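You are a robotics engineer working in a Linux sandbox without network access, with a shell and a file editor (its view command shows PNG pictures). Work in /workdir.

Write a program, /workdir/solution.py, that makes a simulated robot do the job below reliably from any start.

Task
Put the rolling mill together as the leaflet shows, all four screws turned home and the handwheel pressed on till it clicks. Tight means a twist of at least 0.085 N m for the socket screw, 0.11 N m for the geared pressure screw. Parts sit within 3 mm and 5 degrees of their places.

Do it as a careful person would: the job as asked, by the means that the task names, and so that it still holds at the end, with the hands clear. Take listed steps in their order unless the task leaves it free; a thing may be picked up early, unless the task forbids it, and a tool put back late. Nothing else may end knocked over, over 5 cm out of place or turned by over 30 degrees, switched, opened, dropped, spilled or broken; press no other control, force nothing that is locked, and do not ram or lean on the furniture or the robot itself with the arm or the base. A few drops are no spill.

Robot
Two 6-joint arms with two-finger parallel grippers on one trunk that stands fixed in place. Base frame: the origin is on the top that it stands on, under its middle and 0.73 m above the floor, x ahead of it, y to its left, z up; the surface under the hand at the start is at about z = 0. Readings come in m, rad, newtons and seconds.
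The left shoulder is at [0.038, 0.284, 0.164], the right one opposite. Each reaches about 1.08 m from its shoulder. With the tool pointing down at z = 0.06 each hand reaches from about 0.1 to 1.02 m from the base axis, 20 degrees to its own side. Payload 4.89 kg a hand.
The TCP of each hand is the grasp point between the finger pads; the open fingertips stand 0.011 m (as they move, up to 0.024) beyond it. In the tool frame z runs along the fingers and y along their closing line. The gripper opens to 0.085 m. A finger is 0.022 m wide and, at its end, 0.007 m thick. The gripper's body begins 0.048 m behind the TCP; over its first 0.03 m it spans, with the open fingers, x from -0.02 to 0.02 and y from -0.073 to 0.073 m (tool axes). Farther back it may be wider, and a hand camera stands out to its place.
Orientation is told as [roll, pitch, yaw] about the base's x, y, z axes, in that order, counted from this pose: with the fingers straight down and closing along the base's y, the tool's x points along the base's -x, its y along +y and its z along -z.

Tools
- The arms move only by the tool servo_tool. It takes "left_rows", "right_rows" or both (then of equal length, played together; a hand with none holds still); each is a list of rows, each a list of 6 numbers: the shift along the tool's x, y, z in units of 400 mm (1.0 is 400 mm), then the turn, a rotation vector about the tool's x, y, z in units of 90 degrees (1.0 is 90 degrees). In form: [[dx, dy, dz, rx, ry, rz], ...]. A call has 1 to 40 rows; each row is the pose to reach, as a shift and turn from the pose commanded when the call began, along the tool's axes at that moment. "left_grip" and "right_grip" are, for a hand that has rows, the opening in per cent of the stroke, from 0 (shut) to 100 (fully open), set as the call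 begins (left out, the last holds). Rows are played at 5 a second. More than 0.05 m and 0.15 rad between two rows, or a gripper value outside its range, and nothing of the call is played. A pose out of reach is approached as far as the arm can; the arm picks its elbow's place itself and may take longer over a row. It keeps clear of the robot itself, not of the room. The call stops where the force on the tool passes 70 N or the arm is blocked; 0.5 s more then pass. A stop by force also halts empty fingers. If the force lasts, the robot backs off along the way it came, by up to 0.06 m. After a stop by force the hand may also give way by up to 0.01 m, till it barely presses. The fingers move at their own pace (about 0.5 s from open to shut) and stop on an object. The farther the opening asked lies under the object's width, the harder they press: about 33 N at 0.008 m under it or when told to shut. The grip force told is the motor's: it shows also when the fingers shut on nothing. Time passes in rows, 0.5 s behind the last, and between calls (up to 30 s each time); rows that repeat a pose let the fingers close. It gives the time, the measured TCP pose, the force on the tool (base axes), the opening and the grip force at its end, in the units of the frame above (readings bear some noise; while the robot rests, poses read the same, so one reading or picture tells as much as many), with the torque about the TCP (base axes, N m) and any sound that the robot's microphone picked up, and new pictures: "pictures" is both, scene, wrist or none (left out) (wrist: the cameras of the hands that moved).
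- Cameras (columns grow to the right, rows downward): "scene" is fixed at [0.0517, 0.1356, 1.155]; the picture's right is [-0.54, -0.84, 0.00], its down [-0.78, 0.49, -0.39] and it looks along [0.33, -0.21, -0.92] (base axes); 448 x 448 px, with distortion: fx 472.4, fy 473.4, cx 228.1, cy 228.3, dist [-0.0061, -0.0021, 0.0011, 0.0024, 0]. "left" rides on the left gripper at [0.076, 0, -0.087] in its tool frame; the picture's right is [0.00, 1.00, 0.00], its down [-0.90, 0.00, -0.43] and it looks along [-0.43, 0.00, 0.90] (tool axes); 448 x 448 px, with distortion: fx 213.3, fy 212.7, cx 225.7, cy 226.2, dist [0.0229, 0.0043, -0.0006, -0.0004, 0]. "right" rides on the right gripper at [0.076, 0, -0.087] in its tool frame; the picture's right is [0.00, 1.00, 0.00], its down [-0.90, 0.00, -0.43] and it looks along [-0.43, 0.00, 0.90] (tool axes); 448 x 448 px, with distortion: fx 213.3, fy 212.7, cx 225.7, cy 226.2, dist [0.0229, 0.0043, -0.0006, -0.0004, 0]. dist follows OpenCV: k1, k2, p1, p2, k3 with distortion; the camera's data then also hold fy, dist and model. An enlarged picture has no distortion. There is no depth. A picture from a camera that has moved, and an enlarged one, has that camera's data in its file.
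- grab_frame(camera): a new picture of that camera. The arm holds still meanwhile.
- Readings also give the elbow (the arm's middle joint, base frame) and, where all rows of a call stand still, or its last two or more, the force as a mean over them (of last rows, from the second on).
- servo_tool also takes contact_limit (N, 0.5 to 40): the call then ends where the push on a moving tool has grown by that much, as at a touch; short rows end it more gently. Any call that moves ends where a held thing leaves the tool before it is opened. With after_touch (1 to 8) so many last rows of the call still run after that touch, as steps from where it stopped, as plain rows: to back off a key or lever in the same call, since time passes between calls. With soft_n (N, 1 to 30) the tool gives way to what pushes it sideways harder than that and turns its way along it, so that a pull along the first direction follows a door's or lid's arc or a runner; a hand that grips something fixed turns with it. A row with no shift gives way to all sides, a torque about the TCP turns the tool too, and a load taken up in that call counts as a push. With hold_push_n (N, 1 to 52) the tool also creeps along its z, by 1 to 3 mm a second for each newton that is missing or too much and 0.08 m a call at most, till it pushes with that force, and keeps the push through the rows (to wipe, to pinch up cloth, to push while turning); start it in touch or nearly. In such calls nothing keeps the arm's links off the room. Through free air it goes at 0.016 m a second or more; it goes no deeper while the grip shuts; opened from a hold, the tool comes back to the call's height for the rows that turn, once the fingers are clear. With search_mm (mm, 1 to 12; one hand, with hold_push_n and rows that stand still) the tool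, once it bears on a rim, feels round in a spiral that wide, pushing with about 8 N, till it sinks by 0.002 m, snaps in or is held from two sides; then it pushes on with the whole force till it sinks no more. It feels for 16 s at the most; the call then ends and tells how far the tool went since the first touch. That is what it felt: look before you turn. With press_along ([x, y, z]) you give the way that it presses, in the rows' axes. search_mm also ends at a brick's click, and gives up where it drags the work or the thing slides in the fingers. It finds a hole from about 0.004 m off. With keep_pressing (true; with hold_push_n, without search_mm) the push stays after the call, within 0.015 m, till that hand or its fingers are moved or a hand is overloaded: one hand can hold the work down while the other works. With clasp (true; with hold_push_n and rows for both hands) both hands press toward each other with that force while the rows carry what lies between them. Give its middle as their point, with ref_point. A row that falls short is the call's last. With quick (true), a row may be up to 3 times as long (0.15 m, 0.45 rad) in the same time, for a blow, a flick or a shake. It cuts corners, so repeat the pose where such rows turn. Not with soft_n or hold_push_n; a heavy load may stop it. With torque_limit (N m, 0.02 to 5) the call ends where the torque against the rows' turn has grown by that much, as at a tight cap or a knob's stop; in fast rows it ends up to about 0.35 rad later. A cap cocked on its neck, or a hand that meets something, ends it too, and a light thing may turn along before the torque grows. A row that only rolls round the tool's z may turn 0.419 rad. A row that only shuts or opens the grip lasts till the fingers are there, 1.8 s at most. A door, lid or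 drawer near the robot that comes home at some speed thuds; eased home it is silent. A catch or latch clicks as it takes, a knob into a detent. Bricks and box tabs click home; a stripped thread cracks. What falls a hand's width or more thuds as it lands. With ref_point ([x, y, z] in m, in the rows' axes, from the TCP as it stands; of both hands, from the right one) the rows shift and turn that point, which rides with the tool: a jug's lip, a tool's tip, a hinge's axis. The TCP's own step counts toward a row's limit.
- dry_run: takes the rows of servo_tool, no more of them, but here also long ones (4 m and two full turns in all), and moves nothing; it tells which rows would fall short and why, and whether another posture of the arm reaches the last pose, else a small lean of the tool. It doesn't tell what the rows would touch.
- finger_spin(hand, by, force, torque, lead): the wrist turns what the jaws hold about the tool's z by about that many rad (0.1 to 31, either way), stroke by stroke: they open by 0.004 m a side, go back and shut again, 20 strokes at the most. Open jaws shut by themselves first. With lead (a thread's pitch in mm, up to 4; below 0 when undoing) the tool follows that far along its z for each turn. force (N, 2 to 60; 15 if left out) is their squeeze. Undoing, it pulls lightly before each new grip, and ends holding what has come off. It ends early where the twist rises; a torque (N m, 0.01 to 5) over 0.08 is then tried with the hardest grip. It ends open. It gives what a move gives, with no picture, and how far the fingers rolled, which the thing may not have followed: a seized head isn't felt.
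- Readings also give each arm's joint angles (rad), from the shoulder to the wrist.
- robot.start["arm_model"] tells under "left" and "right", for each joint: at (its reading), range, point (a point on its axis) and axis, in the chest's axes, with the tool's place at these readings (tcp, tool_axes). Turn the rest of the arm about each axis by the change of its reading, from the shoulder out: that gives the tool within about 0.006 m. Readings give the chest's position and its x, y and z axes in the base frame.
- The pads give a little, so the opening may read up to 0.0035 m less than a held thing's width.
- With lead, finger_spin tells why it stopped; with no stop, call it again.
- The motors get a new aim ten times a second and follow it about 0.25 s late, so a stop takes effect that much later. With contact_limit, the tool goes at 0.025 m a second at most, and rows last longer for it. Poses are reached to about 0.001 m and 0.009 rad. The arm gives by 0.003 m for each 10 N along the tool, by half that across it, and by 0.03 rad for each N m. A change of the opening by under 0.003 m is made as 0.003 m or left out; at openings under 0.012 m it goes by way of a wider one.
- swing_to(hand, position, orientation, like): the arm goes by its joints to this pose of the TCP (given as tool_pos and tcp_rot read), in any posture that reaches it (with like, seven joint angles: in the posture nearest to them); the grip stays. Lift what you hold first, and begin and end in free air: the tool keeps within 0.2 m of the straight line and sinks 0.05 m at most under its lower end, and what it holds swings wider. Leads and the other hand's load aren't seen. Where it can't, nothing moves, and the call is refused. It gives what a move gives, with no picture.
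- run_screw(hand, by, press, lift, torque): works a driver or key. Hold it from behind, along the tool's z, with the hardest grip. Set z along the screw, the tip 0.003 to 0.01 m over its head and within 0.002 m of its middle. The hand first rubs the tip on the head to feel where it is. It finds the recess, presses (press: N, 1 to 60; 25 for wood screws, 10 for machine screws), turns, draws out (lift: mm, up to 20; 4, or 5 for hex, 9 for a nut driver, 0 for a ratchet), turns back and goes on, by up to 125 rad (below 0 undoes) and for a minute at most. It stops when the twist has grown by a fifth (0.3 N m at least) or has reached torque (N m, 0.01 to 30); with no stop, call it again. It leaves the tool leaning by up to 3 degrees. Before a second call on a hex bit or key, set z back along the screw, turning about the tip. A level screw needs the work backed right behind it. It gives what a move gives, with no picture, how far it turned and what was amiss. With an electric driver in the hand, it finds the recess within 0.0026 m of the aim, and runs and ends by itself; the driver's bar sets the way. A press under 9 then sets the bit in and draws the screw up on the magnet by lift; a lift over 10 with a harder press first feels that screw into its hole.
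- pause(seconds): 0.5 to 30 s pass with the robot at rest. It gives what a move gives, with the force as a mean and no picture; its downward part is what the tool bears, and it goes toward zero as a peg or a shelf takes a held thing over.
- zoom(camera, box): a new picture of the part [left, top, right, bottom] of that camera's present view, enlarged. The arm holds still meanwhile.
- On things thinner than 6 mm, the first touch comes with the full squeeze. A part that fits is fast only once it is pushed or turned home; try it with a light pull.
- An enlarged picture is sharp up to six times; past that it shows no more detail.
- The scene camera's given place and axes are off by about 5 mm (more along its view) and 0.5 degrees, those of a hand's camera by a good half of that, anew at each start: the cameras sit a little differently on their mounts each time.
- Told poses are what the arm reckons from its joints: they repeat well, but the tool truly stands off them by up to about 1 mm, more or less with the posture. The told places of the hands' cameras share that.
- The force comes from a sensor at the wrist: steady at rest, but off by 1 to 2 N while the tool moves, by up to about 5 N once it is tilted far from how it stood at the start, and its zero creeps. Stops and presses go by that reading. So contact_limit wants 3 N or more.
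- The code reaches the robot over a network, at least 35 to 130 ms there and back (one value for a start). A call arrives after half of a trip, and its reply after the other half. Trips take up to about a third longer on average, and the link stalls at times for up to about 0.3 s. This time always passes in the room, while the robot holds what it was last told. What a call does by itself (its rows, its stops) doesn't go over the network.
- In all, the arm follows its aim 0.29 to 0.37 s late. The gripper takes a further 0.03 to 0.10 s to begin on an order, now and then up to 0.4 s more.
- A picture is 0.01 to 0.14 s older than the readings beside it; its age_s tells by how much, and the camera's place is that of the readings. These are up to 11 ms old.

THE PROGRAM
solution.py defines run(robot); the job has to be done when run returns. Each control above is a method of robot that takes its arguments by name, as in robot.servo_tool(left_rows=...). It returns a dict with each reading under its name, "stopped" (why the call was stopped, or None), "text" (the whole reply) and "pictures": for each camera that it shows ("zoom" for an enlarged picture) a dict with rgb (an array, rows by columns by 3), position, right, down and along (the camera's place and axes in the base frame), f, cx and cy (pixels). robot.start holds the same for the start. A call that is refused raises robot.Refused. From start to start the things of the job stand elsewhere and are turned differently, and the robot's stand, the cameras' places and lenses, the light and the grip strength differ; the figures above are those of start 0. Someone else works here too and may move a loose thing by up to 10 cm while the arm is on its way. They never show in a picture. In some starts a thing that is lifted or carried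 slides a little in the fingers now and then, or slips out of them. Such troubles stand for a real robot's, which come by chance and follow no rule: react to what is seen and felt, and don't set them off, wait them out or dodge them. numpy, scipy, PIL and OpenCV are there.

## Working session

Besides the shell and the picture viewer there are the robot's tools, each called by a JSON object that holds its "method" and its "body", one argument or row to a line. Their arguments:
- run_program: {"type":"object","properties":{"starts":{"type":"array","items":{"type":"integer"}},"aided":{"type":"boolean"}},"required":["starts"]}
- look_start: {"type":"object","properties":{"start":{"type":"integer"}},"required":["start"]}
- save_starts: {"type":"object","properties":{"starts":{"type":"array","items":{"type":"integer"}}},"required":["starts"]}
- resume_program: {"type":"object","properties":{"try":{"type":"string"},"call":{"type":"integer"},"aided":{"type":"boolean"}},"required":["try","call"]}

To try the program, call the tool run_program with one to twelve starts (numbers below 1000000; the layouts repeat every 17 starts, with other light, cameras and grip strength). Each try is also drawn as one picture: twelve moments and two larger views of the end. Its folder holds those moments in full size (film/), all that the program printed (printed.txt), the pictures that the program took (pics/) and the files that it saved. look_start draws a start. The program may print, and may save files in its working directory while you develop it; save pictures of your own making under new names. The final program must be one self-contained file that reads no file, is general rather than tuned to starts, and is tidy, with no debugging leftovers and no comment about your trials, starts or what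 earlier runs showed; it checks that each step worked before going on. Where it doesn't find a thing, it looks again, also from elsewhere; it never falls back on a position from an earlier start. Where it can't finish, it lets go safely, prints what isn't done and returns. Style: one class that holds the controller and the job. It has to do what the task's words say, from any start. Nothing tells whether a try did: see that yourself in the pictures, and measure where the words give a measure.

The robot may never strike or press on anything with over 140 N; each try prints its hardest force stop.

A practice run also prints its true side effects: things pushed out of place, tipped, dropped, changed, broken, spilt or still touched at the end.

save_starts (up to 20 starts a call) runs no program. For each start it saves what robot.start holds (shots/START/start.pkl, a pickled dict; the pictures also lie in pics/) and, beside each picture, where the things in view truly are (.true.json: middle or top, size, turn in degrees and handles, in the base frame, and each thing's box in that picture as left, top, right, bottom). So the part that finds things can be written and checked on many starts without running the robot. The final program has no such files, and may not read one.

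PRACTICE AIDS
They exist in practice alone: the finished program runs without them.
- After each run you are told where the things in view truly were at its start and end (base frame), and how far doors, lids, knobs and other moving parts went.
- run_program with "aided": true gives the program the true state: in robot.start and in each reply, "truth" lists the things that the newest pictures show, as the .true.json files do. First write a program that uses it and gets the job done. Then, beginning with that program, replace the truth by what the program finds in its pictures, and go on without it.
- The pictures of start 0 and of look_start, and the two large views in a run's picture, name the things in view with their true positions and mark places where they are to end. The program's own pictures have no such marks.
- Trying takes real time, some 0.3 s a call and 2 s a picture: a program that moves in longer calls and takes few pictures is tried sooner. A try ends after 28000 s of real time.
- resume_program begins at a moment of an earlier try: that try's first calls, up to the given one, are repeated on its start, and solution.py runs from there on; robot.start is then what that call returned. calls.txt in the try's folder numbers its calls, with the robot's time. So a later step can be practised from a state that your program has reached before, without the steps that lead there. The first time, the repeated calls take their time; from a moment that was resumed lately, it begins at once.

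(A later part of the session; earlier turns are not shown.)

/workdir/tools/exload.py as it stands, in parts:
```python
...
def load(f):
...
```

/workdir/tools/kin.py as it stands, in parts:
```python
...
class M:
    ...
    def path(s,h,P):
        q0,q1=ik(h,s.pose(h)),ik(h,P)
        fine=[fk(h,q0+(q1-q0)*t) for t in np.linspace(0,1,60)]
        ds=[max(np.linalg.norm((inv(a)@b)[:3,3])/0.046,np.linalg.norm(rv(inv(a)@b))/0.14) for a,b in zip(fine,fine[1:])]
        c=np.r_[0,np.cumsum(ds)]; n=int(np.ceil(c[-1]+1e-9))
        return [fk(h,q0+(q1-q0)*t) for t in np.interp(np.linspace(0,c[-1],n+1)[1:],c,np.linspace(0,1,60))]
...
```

{"method": "run_program", "body": {
  "starts": [74,75,82,68]
}}

```text
start 74: the program ran to its end; ended at 1215 s after 1018 calls; force stops 0; side effects: none; picture: runs/040_start74/film.png
truly, at the start (base frame, m): bronze bearing middle [0.39, -0.127, 0.009], turned -31.0 degrees; bronze bearing middle [0.544, -0.046, 0.009], turned -16.0 degrees; white nylon saddle middle [0.623, -0.13, 0.019], turned -134.0 degrees; white nylon saddle middle [0.509, -0.265, 0.019], turned 17.0 degrees; black pressure block middle [0.241, -0.436, 0.009], turned -138.0 degrees; black pressure block middle [0.207, -0.297, 0.009], turned 5.0 degrees; long roller middle [0.223, -0.146, 0.031], turned 174.0 degrees; short roller middle [0.295, -0.143, 0.031], turned 174.0 degrees; red gear guard middle [0.451, -0.196, 0.059], turned -129.0 degrees; blue bridge middle [0.18, -0.622, 0.02], turned -154.0 degrees; geared tee handle middle [0.332, -0.756, 0.027], turned -126.0 degrees; socket screw middle [0.187, -0.394, 0.004], turned 153.0 degrees; socket screw middle [0.282, -0.634, 0.01], turned -112.0 degrees; geared pressure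 screw middle [0.195, -0.742, 0.021], turned -75.0 degrees; geared pressure screw middle [0.475, -0.507, 0.027], turned -64.0 degrees; black handwheel middle [0.481, -0.58, 0.053], turned 0.0 degrees
truly, at the end (base frame, m): bronze bearing middle [0.378, -0.427, 0.057], turned -90.0 degrees; bronze bearing middle [0.378, -0.333, 0.057], turned -90.0 degrees; white nylon saddle middle [0.378, -0.427, 0.085], turned -90.0 degrees; white nylon saddle middle [0.378, -0.333, 0.085], turned 90.0 degrees; black pressure block middle [0.378, -0.427, 0.112], turned 90.0 degrees; black pressure block middle [0.378, -0.333, 0.112], turned 90.0 degrees; long roller middle [0.378, -0.385, 0.066], turned -180.0 degrees; short roller middle [0.378, -0.374, 0.103], turned -180.0 degrees; red gear guard middle [0.378, -0.31, 0.071], turned -90.0 degrees; blue bridge middle [0.459, -0.103, 0.02], turned -89.0 degrees; geared tee handle middle [0.332, -0.756, 0.027], turned -126.0 degrees; socket screw middle [0.187, -0.394, 0.004], turned 153.0 degrees; socket screw middle [0.282, -0.634, 0.01], turned -112.0 degrees; geared pressure screw middle [0.195, -0.742, 0.021], turned -75.0 degrees; geared pressure screw middle [0.475, -0.507, 0.027], turned -64.0 degrees; black handwheel middle [0.481, -0.58, 0.053], turned 0.0 degrees
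trying again: the bearing is not where it was
trying again: the fingers missed the bearing
trying again: the bearing is not where it was
trying again: the block slipped out
trying again: the guard slipped out
trying again: the right arm was stopped on its way
trying again: the guard slipped out
trying again: the guard slipped out
trying again: the bridge slipped out
trying again: the bridge is not where it was
trying again: the bridge is not where it was
trying again: the bridge is not where it was
trying again: the bridge is not where it was
trying again: the bridge is not where it was
trying again: the bridge is not where it was
trying again: the bridge is not where it was
Stopped: the bridge is not where it was. Not fitted: bridge, socket screw, socket screw, geared screw, geared screw, tee, wheel.

start 75: the program ran to its end; ended at 1448 s after 969 calls; force stops 0; side effects: none; picture: runs/040_start75/film.png
truly, at the start (base frame, m): bronze bearing middle [0.461, 0.126, 0.009], turned 15.0 degrees; bronze bearing middle [0.547, 0.246, 0.009], turned -6.0 degrees; white nylon saddle middle [0.431, 0.351, 0.019], turned -98.0 degrees; white nylon saddle middle [0.627, 0.116, 0.019], turned -63.0 degrees; black pressure block middle [0.098, 0.064, 0.009], turned -161.0 degrees; black pressure block middle [0.213, -0.105, 0.009], turned 101.0 degrees; long roller middle [0.305, 0.147, 0.031], turned -168.0 degrees; short roller middle [0.374, 0.173, 0.031], turned -168.0 degrees; red gear guard middle [0.615, 0.253, 0.059], turned 61.0 degrees; blue bridge middle [0.474, -0.149, 0.029], turned 169.0 degrees; geared tee handle middle [0.392, -0.458, 0.027], turned 127.0 degrees; socket screw middle [0.181, -0.378, 0.004], turned -128.0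 degrees; socket screw middle [0.473, -0.317, 0.01], turned -38.0 degrees; geared pressure screw middle [0.08, -0.164, 0.021], turned -122.0 degrees; geared pressure screw middle [0.346, -0.282, 0.027], turned 143.0 degrees; black handwheel middle [0.481, -0.28, 0.053], turned 0.0 degrees
truly, at the end (base frame, m): bronze bearing middle [0.378, -0.032, 0.057], turned 90.0 degrees; bronze bearing middle [0.378, -0.127, 0.057], turned -90.0 degrees; white nylon saddle middle [0.378, -0.127, 0.085], turned 90.0 degrees; white nylon saddle middle [0.378, -0.032, 0.085], turned -90.0 degrees; black pressure block middle [0.378, -0.127, 0.112], turned -90.0 degrees; long roller middle [0.378, -0.084, 0.066], turned -180.0 degrees; short roller middle [0.378, -0.074, 0.103], turned -180.0 degrees; red gear guard middle [0.379, -0.009, 0.071], turned -90.0 degrees; blue bridge middle [0.378, -0.08, 0.147], turned -90.0 degrees; geared tee handle middle [0.378, -0.081, 0.172], turned 90.0 degrees; socket screw middle [0.353, -0.033, 0.132], turned -148.0 degrees; geared pressure screw middle [0.378, -0.127, 0.143], turned 173.0 degrees; geared pressure screw middle [0.378, -0.033, 0.143], turned -66.0 degrees; black handwheel middle [0.378, -0.154, 0.066], turned -180.0 degrees; pearl thumb nut middle [0.298, 0.48, 0.121], turned -90.0 degrees; jade seed pod middle [0.298, 0.48, 0.101], turned -90.0 degrees
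trying again: the fingers missed the block
trying again: the block is not where it was
The rolling mill is put together.

start 82: the program ran to its end; ended at 1801 s after 1183 calls; force stops 0; side effects: none; picture: runs/040_start82/film.png
truly, at the start (base frame, m): bronze bearing middle [0.282, -0.051, 0.009], turned 172.0 degrees; bronze bearing middle [0.414, 0.316, 0.009], turned -135.0 degrees; white nylon saddle middle [0.523, 0.253, 0.019], turned -80.0 degrees; white nylon saddle middle [0.416, 0.227, 0.019], turned -46.0 degrees; black pressure block middle [0.456, 0.054, 0.009], turned 14.0 degrees; black pressure block middle [0.352, 0.109, 0.009], turned -42.0 degrees; long roller middle [0.192, 0.102, 0.031], turned 170.0 degrees; short roller middle [0.265, 0.1, 0.031], turned 170.0 degrees; red gear guard middle [0.642, 0.206, 0.059], turned 136.0 degrees; blue bridge middle [0.361, -0.43, 0.026], turned -130.0 degrees; geared tee handle middle [0.489, -0.11, 0.021], turned -178.0 degrees; socket screw middle [0.496, -0.327, 0.01], turned -118.0 degrees; socket screw middle [0.191, -0.262, 0.004], turned -137.0 degrees; geared pressure screw middle [0.089, -0.269, 0.021], turned 35.0 degrees; geared pressure screw middle [0.229, -0.454, 0.014], turned -88.0 degrees; black handwheel middle [0.481, -0.28, 0.053], turned 0.0 degrees
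truly, at the end (base frame, m): bronze bearing middle [0.378, -0.127, 0.057], turned 90.0 degrees; bronze bearing middle [0.378, -0.032, 0.057], turned 90.0 degrees; white nylon saddle middle [0.378, -0.127, 0.085], turned -90.0 degrees; white nylon saddle middle [0.378, -0.032, 0.085], turned -90.0 degrees; black pressure block middle [0.378, -0.033, 0.112], turned -90.0 degrees; black pressure block middle [0.378, -0.127, 0.112], turned -90.0 degrees; long roller middle [0.378, -0.084, 0.066], turned -180.0 degrees; short roller middle [0.378, -0.075, 0.103], turned -180.0 degrees; red gear guard middle [0.378, -0.009, 0.071], turned -90.0 degrees; blue bridge middle [0.378, -0.08, 0.147], turned -90.0 degrees; geared tee handle middle [0.378, -0.08, 0.172], turned 90.0 degrees; socket screw middle [0.353, -0.033, 0.132], turned 47.0 degrees; geared pressure screw middle [0.378, -0.033, 0.143], turned 84.0 degrees; geared pressure screw middle [0.378, -0.127, 0.143], turned -108.0 degrees; black handwheel middle [0.379, -0.154, 0.066], turned -180.0 degrees; yellow hex key middle [0.478, -0.425, 0.064], turned -90.0 degrees
trying again: the block slipped out
trying again: the guard has turned in the fingers
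trying again: the guard slipped out
trying again: the socket screw is not on its seat
trying again: no way to the seat of the geared screw
The rolling mill is put together.

start 68: the program ran to its end; ended at 2069 s after 1484 calls; force stops 5, the hardest at 92 N; side effects: none; picture: runs/040_start68/film.png
truly, at the start (base frame, m): bronze bearing middle [0.157, -0.01, 0.009], turned -71.0 degrees; bronze bearing middle [0.642, 0.243, 0.009], turned 86.0 degrees; white nylon saddle middle [0.504, 0.103, 0.019], turned -78.0 degrees; white nylon saddle middle [0.551, 0.254, 0.019], turned 110.0 degrees; black pressure block middle [0.248, 0.007, 0.009], turned 166.0 degrees; black pressure block middle [0.476, -0.03, 0.009], turned -135.0 degrees; long roller middle [0.278, 0.149, 0.031], turned -177.0 degrees; short roller middle [0.349, 0.164, 0.031], turned -177.0 degrees; red gear guard middle [0.456, 0.237, 0.059], turned 13.0 degrees; blue bridge middle [0.197, -0.094, 0.02], turned 166.0 degrees; geared tee handle middle [0.397, -0.439, 0.027], turned -169.0 degrees; socket screw middle [0.389, -0.324, 0.01], turned -174.0 degrees; socket screw middle [0.224, -0.173, 0.004], turned -175.0 degrees; geared pressure screw middle [0.31, -0.074, 0.021], turned -76.0 degrees; geared pressure screw middle [0.491, -0.154, 0.021], turned 51.0 degrees; black handwheel middle [0.462, -0.292, 0.053], turned 1.0 degrees
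truly, at the end (base frame, m): bronze bearing middle [0.378, -0.127, 0.057], turned -90.0 degrees; bronze bearing middle [0.378, -0.032, 0.057], turned 90.0 degrees; white nylon saddle middle [0.378, -0.032, 0.085], turned -90.0 degrees; white nylon saddle middle [0.378, -0.127, 0.085], turned 90.0 degrees; black pressure block middle [0.378, -0.126, 0.112], turned -90.0 degrees; long roller middle [0.377, -0.084, 0.066], turned 0.0 degrees; short roller middle [0.377, -0.073, 0.103], turned -180.0 degrees; red gear guard middle [0.378, -0.009, 0.071], turned -90.0 degrees; blue bridge middle [0.378, -0.08, 0.147], turned -90.0 degrees; geared tee handle middle [0.377, -0.08, 0.172], turned 90.0 degrees; geared pressure screw middle [0.378, -0.127, 0.143], turned -117.0 degrees; geared pressure screw middle [0.378, -0.033, 0.143], turned -7.0 degrees; black handwheel middle [0.377, -0.154, 0.065], turned -180.0 degrees; pearl thumb nut middle [0.298, 0.48, 0.121], turned -90.0 degrees; jade seed pod middle [0.298, 0.48, 0.101], turned -90.0 degrees; gilt stamen crown middle [0.298, 0.48, 0.092], turned -67.0 degrees
trying again: the socket screw is not on its seat
trying again: the socket screw is not on its seat
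trying again: the socket screw is not where it was
trying again: the socket screw is not where it was
trying again: the socket screw slipped out
trying again: the socket screw is not turned home
trying again: the tee slipped out
trying again: the wheel has not clicked on
trying again: the wheel is not on its seat
trying again: the wheel slipped out
trying again: the wheel slipped out
trying again: the wheel slipped out
trying again: the wheel slipped out
trying again: the wheel slipped out
trying again: the wheel slipped out
Stopped: the wheel slipped out. Not fitted: wheel.
```

```bash
cd /workdir; ls runs/040_start74 runs/040_start74/film; ls runs/040_start74/pics | wc -l; ls runs/040_start74/pics | tail -8; head -c 1500 runs/040_start74/calls.txt; cat runs/040_start74/printed.txt
```

```text
runs/040_start74:
calls.txt
film
film.png
pics
printed.txt
solution.py

runs/040_start74/film:
00_0s.png
01_66s.png
02_100s.png
03_145s.png
04_205s.png
05_290s.png
06_444s.png
07_608s.png
08_792s.png
09_928s.png
10_1084s.png
11_1215s.png
734
986_zoom.json
986_zoom.png
989_zoom.json
989_zoom.png
995_zoom.json
995_zoom.png
998_zoom.json
998_zoom.png
1 0.1 s dry_run
2 4.0 s servo_tool
3 4.2 s dry_run
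4 6.0 s servo_tool
5 6.1 s zoom
6 6.2 s zoom
7 6.2 s zoom
8 6.3 s zoom
9 6.4 s zoom
10 6.5 s zoom
11 6.8 s dry_run
12 9.2 s servo_tool
13 9.2 s zoom
14 9.3 s zoom
15 9.3 s zoom
16 9.4 s zoom
17 9.5 s zoom
18 9.6 s zoom
19 10.0 s dry_run
20 13.1 s servo_tool
21 13.2 s zoom
22 13.2 s zoom
23 13.3 s zoom
24 13.4 s zoom
25 13.4 s zoom
26 13.5 s zoom
27 13.9 s dry_run
28 16.2 s servo_tool
29 16.3 s zoom
30 16.4 s zoom
31 16.4 s zoom
32 16.5 s zoom
33 16.6 s zoom
34 16.7 s zoom
35 17.1 s dry_run
36 19.1 s servo_tool
37 19.2 s zoom
38 19.2 s zoom
39 19.3 s zoom
40 19.4 s zoom
41 19.5 s zoom
42 19.5 s zoom
43 20.0 s dry_run
44 23.1 s servo_tool
45 23.2 s dry_run
46 25.9 s servo_tool
47 25.9 s zoom
48 26.0 s zoom
49 26.1 s zoom
50 26.1 s zoom
51 26.2 s zoom
52 26.3 s zoom
53 26.6 s dry_run
54 28.3 s servo_tool
55 28.4 s zoom
56 28.4 s zoom
57 28.5 s zoom
58 28.6 s zoom
59 28.6 s zoom
60 28.7 s zoom
61 58.8 s dry_run
62 63.1 s servo_tool
63 66.0 s servo_tool
64 66.0 s zoom
65 66.1 s dry_run
66 68.7 s servo_tool
67 68.8 s zoom
68 68.9 s dry_run
69 71.2 s servo_tool
70 71.2 s zoom
71 71.3 s dry_run
72 74.6 s servo_tool
73 76.0 s servo_tool
74 76.2 s dry_run
75 80.5 s servo_tool
76 82.0 s servo_tool
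77 82.1 s zoom
78 82.2 s dry_run
79 85.5 s servo_tool
80 85.6 s zoom
81 88.0 s servo_tool
82 90.9 s servo_tool
83 92.2 s servo_tool
84 93.9 s servo_tool
85 95.6 s servo_tool
86 95.8 s dry_run
87 100.1 s servo_tool
88 100.2 s zoom
89 100.2 s zotrying again: the bearing is not where it was
trying again: the fingers missed the bearing
trying again: the bearing is not where it was
trying again: the block slipped out
trying again: the guard slipped out
trying again: the right arm was stopped on its way
trying again: the guard slipped out
trying again: the guard slipped out
trying again: the bridge slipped out
trying again: the bridge is not where it was
trying again: the bridge is not where it was
trying again: the bridge is not where it was
trying again: the bridge is not where it was
trying again: the bridge is not where it was
trying again: the bridge is not where it was
trying again: the bridge is not where it was
Stopped: the bridge is not where it was. Not fitted: bridge, socket screw, socket screw, geared screw, geared screw, tee, wheel.
```

View /workdir/runs/040_start74/film.png

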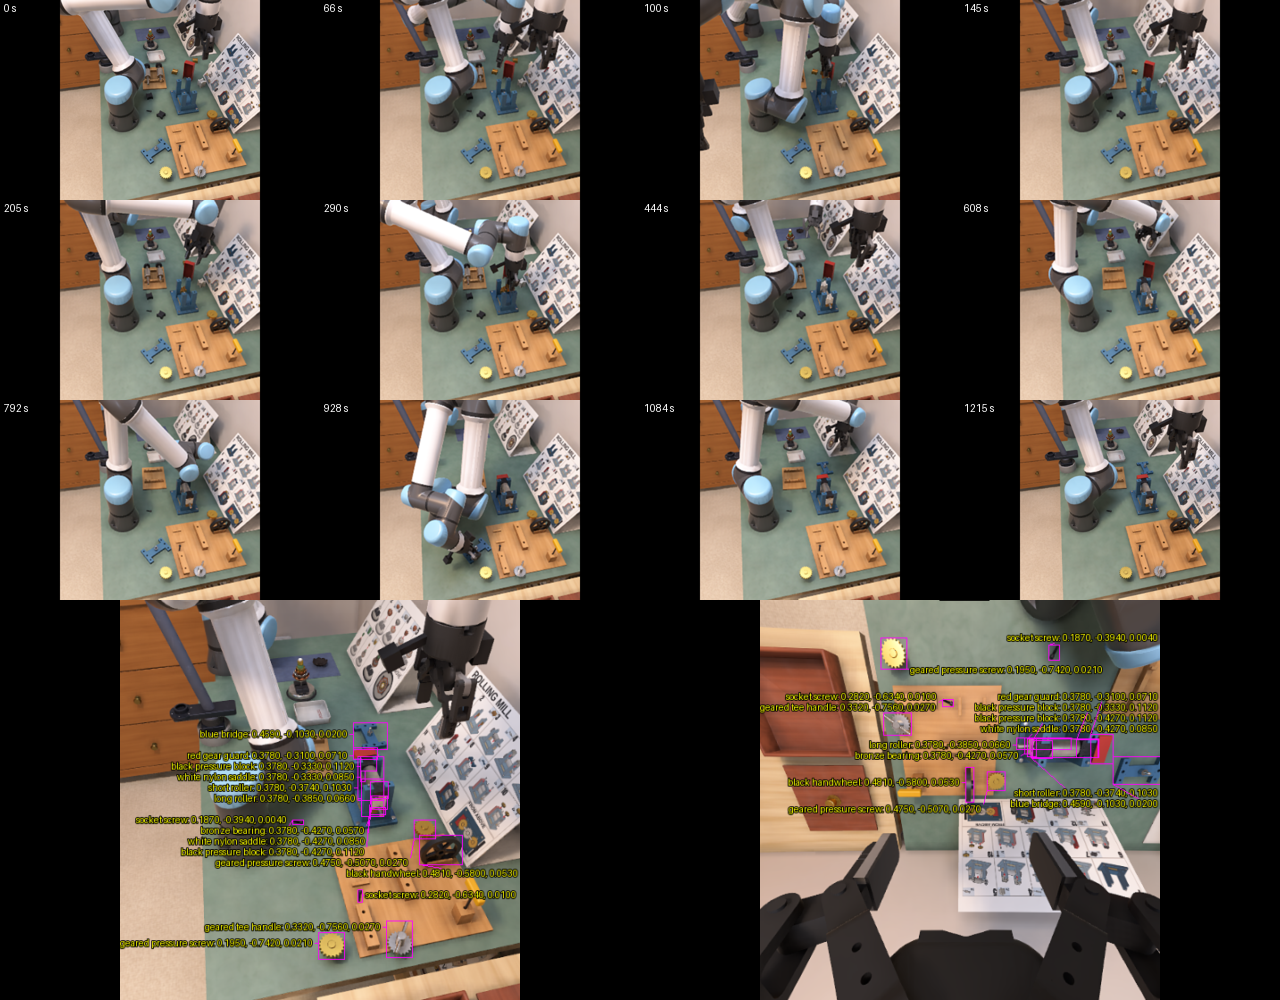

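```bash
cd /workdir && cat tools/mont.py | head -20; awk '$1>=800' runs/040_start74/calls.txt | awk '{printf "%s:%s:%s ", $1,$2,substr($4,1,4)}'; echo; cat runs/040_start74/pics/998_zoom.json | head -50
```

```text
import sys
from PIL import Image
def mont(files,out,cols,scale=1.0):
    ims=[Image.open(f).convert('RGB') for f in files]
    w=int(max(i.width for i in ims)*scale);h=int(max(i.height for i in ims)*scale)
    rows=(len(ims)+cols-1)//cols
    M=Image.new('RGB',(w*cols,h*rows))
    for k,i in enumerate(ims):
        M.paste(i.resize((int(i.width*scale),int(i.height*scale)),Image.LANCZOS),((k%cols)*w,(k//cols)*h))
    M.save(out)
if __name__=='__main__':
    mont(sys.argv[4:],sys.argv[1],int(sys.argv[2]),float(sys.argv[3]))
800:988.9:zoom 801:989.0:dry_ 802:990.9:serv 803:990.9:zoom 804:994.0:serv 805:994.1:dry_ 806:998.4:serv 807:999.9:serv 808:1000.0:dry_ 809:1002.7:serv 810:1002.7:zoom 811:1002.8:zoom 812:1002.8:zoom 813:1002.9:zoom 814:1003.0:zoom 815:1003.0:zoom 816:1003.3:dry_ 817:1005.0:serv 818:1005.1:zoom 819:1005.2:zoom 820:1005.2:zoom 821:1005.3:zoom 822:1005.4:zoom 823:1005.4:zoom 824:1008.7:dry_ 825:1011.0:serv 826:1011.1:zoom 827:1011.3:dry_ 828:1013.0:serv 829:1013.0:zoom 830:1014.5:dry_ 831:1018.2:serv 832:1018.3:dry_ 833:1022.6:serv 834:1024.1:serv 835:1024.2:zoom 836:1024.3:dry_ 837:1026.2:serv 838:1026.2:zoom 839:1029.7:serv 840:1029.8:dry_ 841:1034.1:serv 842:1035.6:serv 843:1035.7:dry_ 844:1038.4:serv 845:1038.5:zoom 846:1038.5:zoom 847:1038.6:zoom 848:1038.7:zoom 849:1038.7:zoom 850:1038.8:zoom 851:1039.2:dry_ 852:1041.1:serv 853:1041.2:zoom 854:1041.3:zoom 855:1041.4:zoom 856:1041.5:zoom 857:1041.5:zoom 858:1041.6:zoom 859:1045.5:dry_ 860:1047.8:serv 861:1047.8:zoom 862:1048.0:dry_ 863:1049.7:serv 864:1049.8:zoom 865:1051.2:dry_ 866:1054.9:serv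 867:1055.0:dry_ 868:1059.3:serv 869:1060.8:serv 870:1060.9:zoom 871:1061.0:dry_ 872:1062.8:serv 873:1062.9:zoom 874:1065.9:serv 875:1066.0:dry_ 876:1070.5:serv 877:1072.0:serv 878:1072.0:dry_ 879:1074.8:serv 880:1074.9:zoom 881:1075.0:zoom 882:1075.0:zoom 883:1075.1:zoom 884:1075.2:zoom 885:1075.2:zoom 886:1075.6:dry_ 887:1077.4:serv 888:1077.5:zoom 889:1077.6:zoom 890:1077.6:zoom 891:1077.7:zoom 892:1077.8:zoom 893:1077.8:zoom 894:1082.1:dry_ 895:1084.4:serv 896:1084.5:zoom 897:1084.6:dry_ 898:1086.3:serv 899:1086.4:zoom 900:1087.4:dry_ 901:1091.1:serv 902:1091.3:dry_ 903:1095.6:serv 904:1097.1:serv 905:1097.1:zoom 906:1097.2:dry_ 907:1099.1:serv 908:1099.2:zoom 909:1102.1:serv 910:1102.3:dry_ 911:1106.5:serv 912:1108.0:serv 913:1108.2:dry_ 914:1110.8:serv 915:1110.9:zoom 916:1111.0:zoom 917:1111.0:zoom 918:1111.1:zoom 919:1111.2:zoom 920:1111.2:zoom 921:1111.7:dry_ 922:1113.5:serv 923:1113.5:zoom 924:1113.6:zoom 925:1113.7:zoom 926:1113.8:zoom 927:1113.8:zoom 928:1113.9:zoom 929:1117.3:dry_ 930:1119.7:serv 931:1119.7:zoom 932:1119.9:dry_ 933:1121.8:serv 934:1121.8:zoom 935:1122.6:dry_ 936:1126.3:serv 937:1126.4:dry_ 938:1130.7:serv 939:1132.2:serv 940:1132.3:zoom 941:1132.4:dry_ 942:1134.3:serv 943:1134.3:zoom 944:1137.2:serv 945:1137.4:dry_ 946:1141.7:serv 947:1143.2:serv 948:1143.3:dry_ 949:1146.0:serv 950:1146.0:zoom 951:1146.1:zoom 952:1146.2:zoom 953:1146.2:zoom 954:1146.3:zoom 955:1146.4:zoom 956:1146.7:dry_ 957:1148.4:serv 958:1148.4:zoom 959:1148.5:zoom 960:1148.6:zoom 961:1148.7:zoom 962:1148.7:zoom 963:1148.8:zoom 964:1152.9:dry_ 965:1155.2:serv 966:1155.2:zoom 967:1155.4:dry_ 968:1157.1:serv 969:1157.2:zoom 970:1158.5:dry_ 971:1162.2:serv 972:1162.4:dry_ 973:1166.7:serv 974:1168.2:serv 975:1168.2:zoom 976:1168.3:dry_ 977:1170.2:serv 978:1170.3:zoom 979:1173.9:serv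 980:1174.0:dry_ 981:1178.3:serv 982:1179.8:serv 983:1179.9:dry_ 984:1182.6:serv 985:1182.6:zoom 986:1182.7:zoom 987:1182.8:zoom 988:1182.8:zoom 989:1182.9:zoom 990:1183.0:zoom 991:1183.4:dry_ 992:1185.2:serv 993:1185.3:zoom 994:1185.3:zoom 995:1185.4:zoom 996:1185.5:zoom 997:1185.5:zoom 998:1185.6:zoom 999:1189.1:dry_ 1000:1191.4:serv 1001:1191.5:zoom 1002:1191.7:dry_ 1003:1193.3:serv 1004:1193.4:zoom 1005:1194.3:dry_ 1006:1198.0:serv 1007:1198.1:dry_ 1008:1202.4:serv 1009:1203.9:serv 1010:1203.9:zoom 1011:1204.0:dry_ 1012:1206.0:serv 1013:1206.0:zoom 1014:1207.8:dry_ 1015:1212.2:serv 1016:1213.7:serv 1017:1213.8:dry_ 1018:1214.7:serv 
{"position": [0.4579, -0.0279, 0.2124], "right": [0.9998, 0.0201, -0.0018], "down": [0.019, -0.9038, 0.4275], "along": [0.007, -0.4274, -0.904], "f": 543.8, "cx": 223.1, "cy": 257.0, "age_s": 0.029}
```

View /workdir/runs/040_start68/film.png

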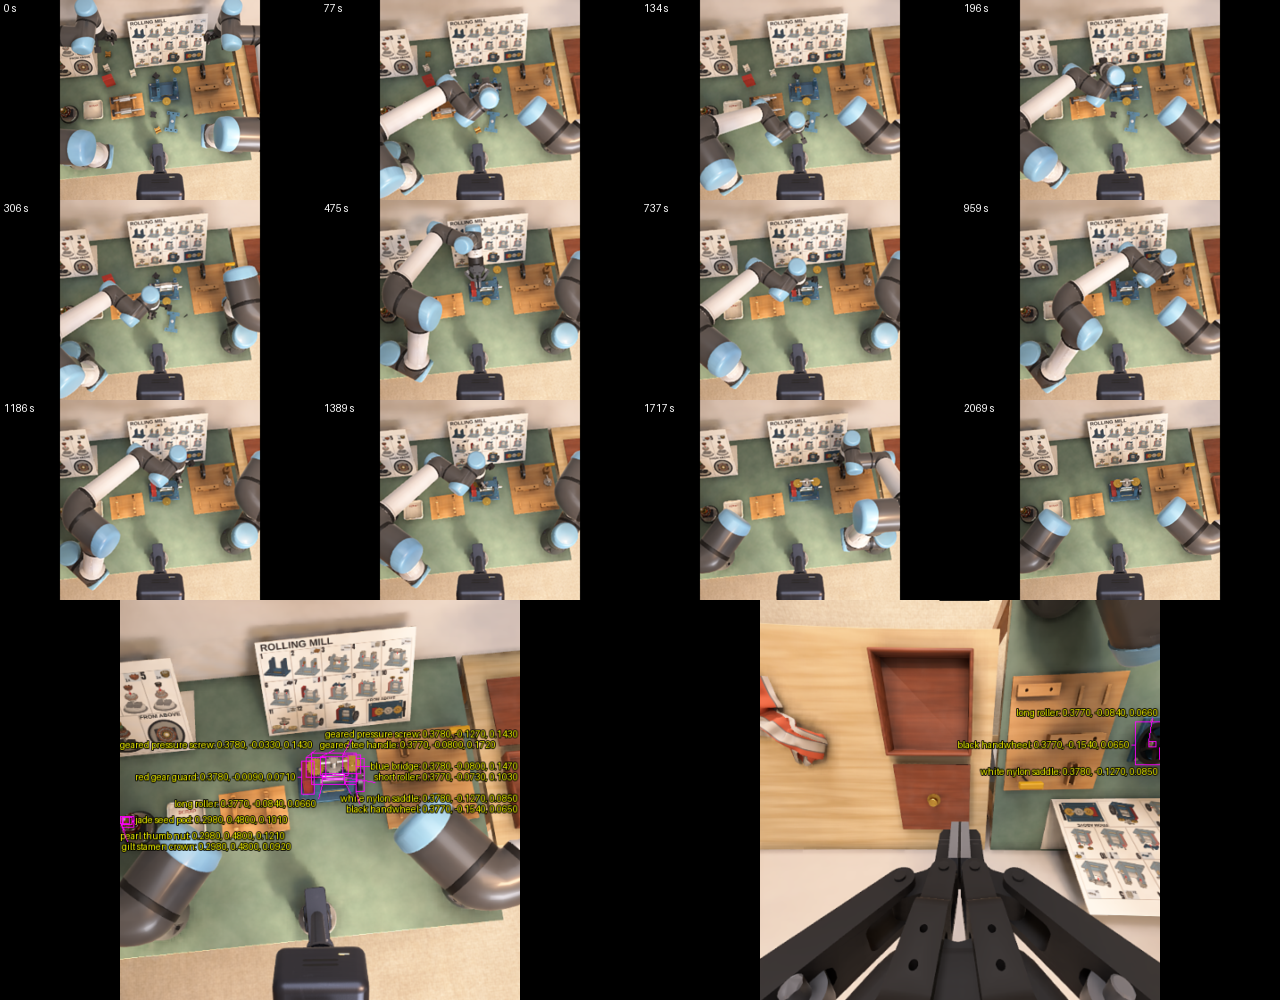

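```bash
cd /workdir && cat > tools/pl.py <<'EOF'
import sys,glob,json,os
d=sys.argv[1]; L=sorted(glob.glob(d+'/pics/*_zoom.json'),key=lambda f:int(os.path.basename(f).split('_')[0]))
calls=[l.split() for l in open(d+'/calls.txt')]; Z=[c for c in calls if c[3]=='zoom']
print(len(L),len(Z))
a,b=int(sys.argv[2]),int(sys.argv[3])
for f,c in zip(L,Z):
    if a<=int(c[0])<=b:
        j=json.load(open(f))
        if len(sys.argv)>4 and j['position'][2]>0.5: continue
        print(c[0],c[1],os.path.basename(f)[:-10],[round(v,3) for v in j['position']],[round(v,2) for v in j['along']],round(j['f']))
EOF
python tools/pl.py runs/040_start74 770 880 1; awk '$2>=1700' runs/040_start68/calls.txt | awk '{printf "%s:%s:%s ", $1,int($2),substr($4,1,1)}' | head -c 2500
```

```text
364 364
790 975.4 842 [0.459, -0.104, 0.255] [0.34, 0.01, -0.94] 592
793 977.4 846 [0.327, -0.103, 0.214] [0.81, 0.0, -0.59] 592
800 988.9 853 [0.46, 0.072, 0.177] [-0.0, -0.93, -0.37] 592
803 990.9 856 [0.459, -0.028, 0.212] [0.01, -0.43, -0.9] 544
826 1011.1 879 [0.459, -0.104, 0.255] [0.34, 0.01, -0.94] 592
829 1013.0 882 [0.326, -0.103, 0.214] [0.81, 0.0, -0.59] 592
835 1024.2 888 [0.46, 0.072, 0.177] [-0.0, -0.93, -0.37] 592
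838 1026.2 891 [0.458, -0.027, 0.211] [0.01, -0.43, -0.9] 544
861 1047.8 915 [0.459, -0.104, 0.255] [0.34, 0.01, -0.94] 592
864 1049.8 918 [0.327, -0.104, 0.213] [0.81, 0.0, -0.58] 592
870 1060.9 924 [0.459, 0.072, 0.178] [-0.0, -0.93, -0.36] 592
873 1062.9 927 [0.458, -0.028, 0.212] [0.01, -0.43, -0.9] 544
1132:1701:s 1133:1702:s 1134:1702:z 1135:1703:z 1136:1706:s 1137:1706:d 1138:1709:s 1139:1709:z 1140:1709:z 1141:1710:d 1142:1711:s 1143:1712:z 1144:1712:z 1145:1714:s 1146:1717:s 1147:1718:s 1148:1719:s 1149:1721:s 1150:1721:d 1151:1725:s 1152:1729:s 1153:1729:z 1154:1730:z 1155:1731:s 1156:1732:s 1157:1735:s 1158:1736:s 1159:1737:s 1160:1738:s 1161:1740:s 1162:1741:s 1163:1741:z 1164:1742:z 1165:1743:s 1166:1743:d 1167:1747:s 1168:1749:s 1169:1752:s 1170:1755:s 1171:1756:s 1172:1756:z 1173:1756:z 1174:1757:d 1175:1760:s 1176:1760:z 1177:1760:z 1178:1760:z 1179:1760:d 1180:1762:s 1181:1762:z 1182:1762:z 1183:1762:z 1184:1764:s 1185:1764:z 1186:1765:z 1187:1765:d 1188:1767:s 1189:1767:z 1190:1767:z 1191:1767:z 1192:1768:d 1193:1771:s 1194:1771:z 1195:1771:z 1196:1771:z 1197:1773:s 1198:1773:d 1199:1776:s 1200:1777:s 1201:1777:z 1202:1777:z 1203:1778:z 1204:1778:z 1205:1778:z 1206:1778:z 1207:1778:d 1208:1780:s 1209:1780:z 1210:1780:z 1211:1780:z 1212:1780:z 1213:1780:z 1214:1780:z 1215:1783:d 1216:1785:s 1217:1785:z 1218:1786:z 1219:1786:d 1220:1789:s 1221:1789:z 1222:1789:z 1223:1799:s 1224:1800:d 1225:1801:s 1226:1801:z 1227:1801:z 1228:1802:d 1229:1804:s 1230:1804:z 1231:1804:z 1232:1809:s 1233:1812:s 1234:1813:s 1235:1814:s 1236:1816:s 1237:1816:d 1238:1817:s 1239:1819:s 1240:1819:d 1241:1823:s 1242:1824:s 1243:1824:z 1244:1825:z 1245:1825:z 1246:1825:z 1247:1825:z 1248:1825:z 1249:1825:d 1250:1827:s 1251:1827:z 1252:1827:z 1253:1827:z 1254:1827:z 1255:1827:z 1256:1827:z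 1257:1829:d 1258:1833:s 1259:1833:z 1260:1833:z 1261:1834:d 1262:1835:s 1263:1835:z 1264:1836:z 1265:1841:s 1266:1842:d 1267:1844:s 1268:1844:z 1269:1844:z 1270:1844:d 1271:1845:s 1272:1845:z 1273:1845:z 1274:1849:s 1275:1852:s 1276:1854:s 1277:1855:s 1278:1857:s 1279:1857:d 1280:1858:s 1281:1860:s 1282:1860:d 1283:1863:s 1284:1865:s 1285:1865:z 1286:1865:z 1287:1865:z 1288:1865:z 1289:1865:z 1290:1865:z 1291:1866:d 1292:1868:s 1293:1868:z 1294:1868:z 1295:1868:z 1296:1868:z 1297:1868:z 1298:1868:z 1299:1870:d 1300:1874:s 1301:1874:z 1302:1874:z 1303:1875:d 1304:1877:s 1305:1877:z 1306:1877:z 1307:1878:d 1308:1880:s 1309:1880:z 1310:1880:z 1311:1887:s 1312:1887:d 1313:1889:s 1314:1889:z 1315:1889:z 1316:1889:d 1317:1890:s 1318:1890:z 1319:1890:z 1320:1895:s 1321:1898:s 1322:1899:s 1323:1900:s 1324:1902:s 1325:1902:d 1326:1903:s 1327:1905:s 1328:1905:d 1329:1909:s 1330:1910:s 1331:1910:z 1332:1910:z 1333:1910:z 1334:1910:z 1335:1910:z 1336:1911:z 1337:1911:d 1338:1913:s 1339:1913:z 1340
```

```bash
cd /workdir && python tools/pl.py runs/040_start68 1150 1200; P=runs/040_start74/pics; python tools/mont.py /tmp/a.png 4 0.7 $P/879_zoom.png $P/882_zoom.png $P/888_zoom.png $P/891_zoom.png
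```

```text
477 477
1153 1729.6 1215 [0.351, -0.198, 0.202] [0.09, 0.0, -1.0] 557
1154 1730.5 1216 [0.351, -0.198, 0.202] [0.09, 0.0, -1.0] 278
1163 1741.9 1225 [0.316, -0.161, 0.263] [0.09, 0.0, -1.0] 784
1164 1742.1 1226 [0.316, -0.161, 0.263] [0.09, 0.0, -1.0] 812
1172 1756.7 1234 [0.376, -0.336, 0.079] [0.01, 0.95, -0.31] 675
1173 1756.9 1235 [0.376, -0.336, 0.079] [0.01, 0.95, -0.31] 704
1176 1760.1 1238 [0.462, -0.303, 0.212] [-0.47, 0.81, -0.36] 760
1177 1760.1 1239 [0.462, -0.303, 0.212] [-0.47, 0.81, -0.36] 825
1178 1760.3 1240 [0.462, -0.303, 0.212] [-0.46, 0.81, -0.36] 855
1181 1762.5 1243 [0.488, -0.221, 0.251] [-0.7, 0.41, -0.59] 760
1182 1762.6 1244 [0.488, -0.221, 0.251] [-0.7, 0.41, -0.59] 825
1183 1762.7 1245 [0.488, -0.221, 0.251] [-0.7, 0.41, -0.59] 855
1185 1764.9 1247 [0.488, -0.221, 0.281] [-0.7, 0.41, -0.59] 887
1186 1765.0 1248 [0.488, -0.221, 0.281] [-0.7, 0.41, -0.59] 921
1189 1767.6 1251 [0.463, -0.302, 0.213] [-0.47, 0.8, -0.37] 748
1190 1767.7 1252 [0.463, -0.302, 0.213] [-0.47, 0.8, -0.37] 811
1191 1767.8 1253 [0.463, -0.302, 0.213] [-0.47, 0.8, -0.37] 840
1194 1771.1 1256 [0.295, -0.303, 0.214] [0.46, 0.81, -0.37] 760
1195 1771.1 1257 [0.295, -0.303, 0.214] [0.46, 0.81, -0.37] 825
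1196 1771.2 1258 [0.295, -0.303, 0.214] [0.46, 0.81, -0.37] 855
```

View /tmp/a.png

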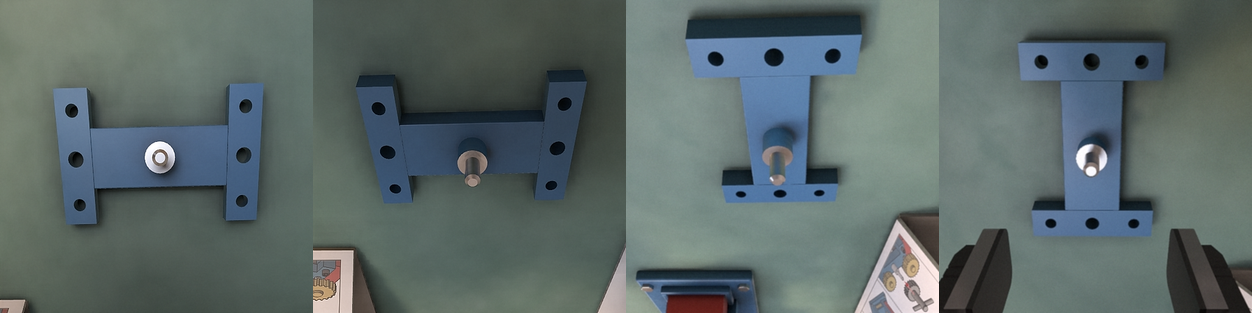

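```bash
cd /workdir && python tools/pl.py runs/040_start74 60 175 1; cat src/15_pictures.py | sed -n 1,40p; cat tools/exload.py
```

```text
364 364
64 66.0 070 [0.426, -0.393, 0.341] [-0.44, 0.27, -0.86] 490
67 68.8 073 [0.493, -0.295, 0.314] [-0.64, -0.39, -0.66] 490
70 71.2 077 [0.383, -0.206, 0.298] [-0.02, -0.81, -0.58] 490
77 82.1 086 [0.405, -0.125, 0.151] [0.8, 0.47, -0.37] 1139
80 85.6 089 [0.521, -0.119, 0.217] [0.12, 0.41, -0.9] 1256
88 100.2 100 [0.302, -0.334, 0.273] [0.43, -0.0, -0.9] 901
89 100.2 101 [0.302, -0.334, 0.273] [0.43, -0.0, -0.9] 494
98 113.9 111 [0.301, -0.333, 0.242] [0.43, -0.0, -0.9] 901
99 114.0 112 [0.301, -0.333, 0.242] [0.43, -0.0, -0.9] 1289
103 118.8 117 [0.288, -0.187, 0.187] [0.7, 0.41, -0.59] 288
104 118.9 118 [0.288, -0.187, 0.187] [0.7, 0.41, -0.59] 1139
107 121.4 122 [0.382, -0.145, 0.232] [0.09, 0.15, -0.98] 314
108 121.5 123 [0.383, -0.145, 0.232] [0.09, 0.15, -0.98] 1256
135 151.3 153 [0.451, -0.023, 0.187] [-0.41, -0.7, -0.59] 286
136 151.5 154 [0.451, -0.023, 0.187] [-0.4, -0.7, -0.59] 1139
139 154.8 158 [0.392, -0.127, 0.224] [-0.3, -0.17, -0.94] 284
140 154.9 159 [0.392, -0.127, 0.224] [-0.3, -0.17, -0.94] 1139
143 156.8 162 [0.389, -0.128, 0.224] [-0.3, -0.17, -0.94] 284
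144 156.9 163 [0.389, -0.128, 0.224] [-0.3, -0.17, -0.94] 1139
147 159.6 166 [0.452, -0.018, 0.191] [-0.33, -0.56, -0.76] 312
148 159.6 167 [0.452, -0.018, 0.191] [-0.33, -0.56, -0.76] 1256
166 191.6 188 [0.425, -0.394, 0.344] [-0.44, 0.27, -0.86] 490
169 194.3 192 [0.383, -0.523, 0.301] [-0.03, 0.81, -0.59] 490
172 197.9 195 [0.349, -0.365, 0.349] [0.43, -0.0, -0.9] 490
175 201.6 198 [0.383, -0.207, 0.3] [-0.02, -0.81, -0.59] 490
# ---------------------------------------------------------------- pictures

def picture(raw):
    told = shift(*raw["position"])
    axes = np.column_stack([raw["right"], raw["down"], raw["along"]])
    told[:3, :3] = Rotation.from_matrix(axes).as_matrix()
    rgb = np.ascontiguousarray(raw["rgb"])
    tones = cv2.GaussianBlur(np.log(rgb.astype(np.float32) + 25.0), (0, 0), 0.7)
    return Record(rgb=rgb, tones=tones, told=told, pose=told, f=raw["f"], centre=np.array([raw["cx"], raw["cy"]]),
                  covers=[], free=None)


def project(pic, points, pose=None):
    p = apply(inv(pic.pose if pose is None else pose), points)
    return pic.centre + pic.f * p[..., :2] / np.maximum(p[..., 2:], 1e-3)


def sample(image, xy):
    flat = xy.reshape(-1, xy.shape[-2] if xy.ndim > 2 else 1, 2).astype(np.float32)
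    values = cv2.remap(image, flat[..., 0], flat[..., 1], cv2.INTER_LINEAR, borderMode=cv2.BORDER_REPLICATE)
    return values.reshape(xy.shape[:-1] + image.shape[2:])


def showing(shape, pose, pic):
    """Indices of the model's edge points that the picture shows."""
    eye = apply(inv(pose), pic.pose[:3, 3])
    ray = eye - shape.points
    f1, f2 = (ray * shape.n1).sum(1) > 0, (ray * shape.n2).sum(1) > 0
    world = apply(pose, shape.points)
    xy = project(pic, world)
    inside = (xy > 3).all(1) & (xy < np.array(pic.rgb.shape[1::-1]) - 4).all(1) & (world[:, 2] > -3 * MM)
    seen = np.flatnonzero(np.where(shape.sharp, f1 | f2, f1 != f2) & inside)
    if pic.free is not None:
        seen = seen[pic.free[xy[seen, 1].astype(int), xy[seen, 0].astype(int)]]
    lifted = shape.points[seen] + (shape.n1 + shape.n2)[seen] * 0.06 * MM
    keep = ~hidden(shape.solids, lifted, eye)
    for solids, place in pic.covers:
        keep &= ~hidden(solids, apply(inv(place) @ pose, lifted), apply(inv(place), pic.pose[:3, 3]))
    return seen[keep]

exec(open('/workdir/tools/off.py').read())
def load(f):
    d=pickle.load(open(f,'rb')); m=RollingMill(Fake(0))
    for n,p,st in d['things']: m.add(clutter(*n) if isinstance(n,tuple) else KINDS[n],p,st)
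    m.frame=[t for t in m.things if 'frame' in t.kind.name][0]; m.table=d['table']; m.shade=d['shade']
    for h,p in d['frames'].items(): m.cameras[h].frame=p
    pics=[]
    for q in d['pics']:
        p=Record(**q); p.tones=cv2.GaussianBlur(np.log(p.rgb.astype(np.float32)+25.0),(0,0),0.7); pics.append(p)
    return m,m.things[d['part']],pics,d
```

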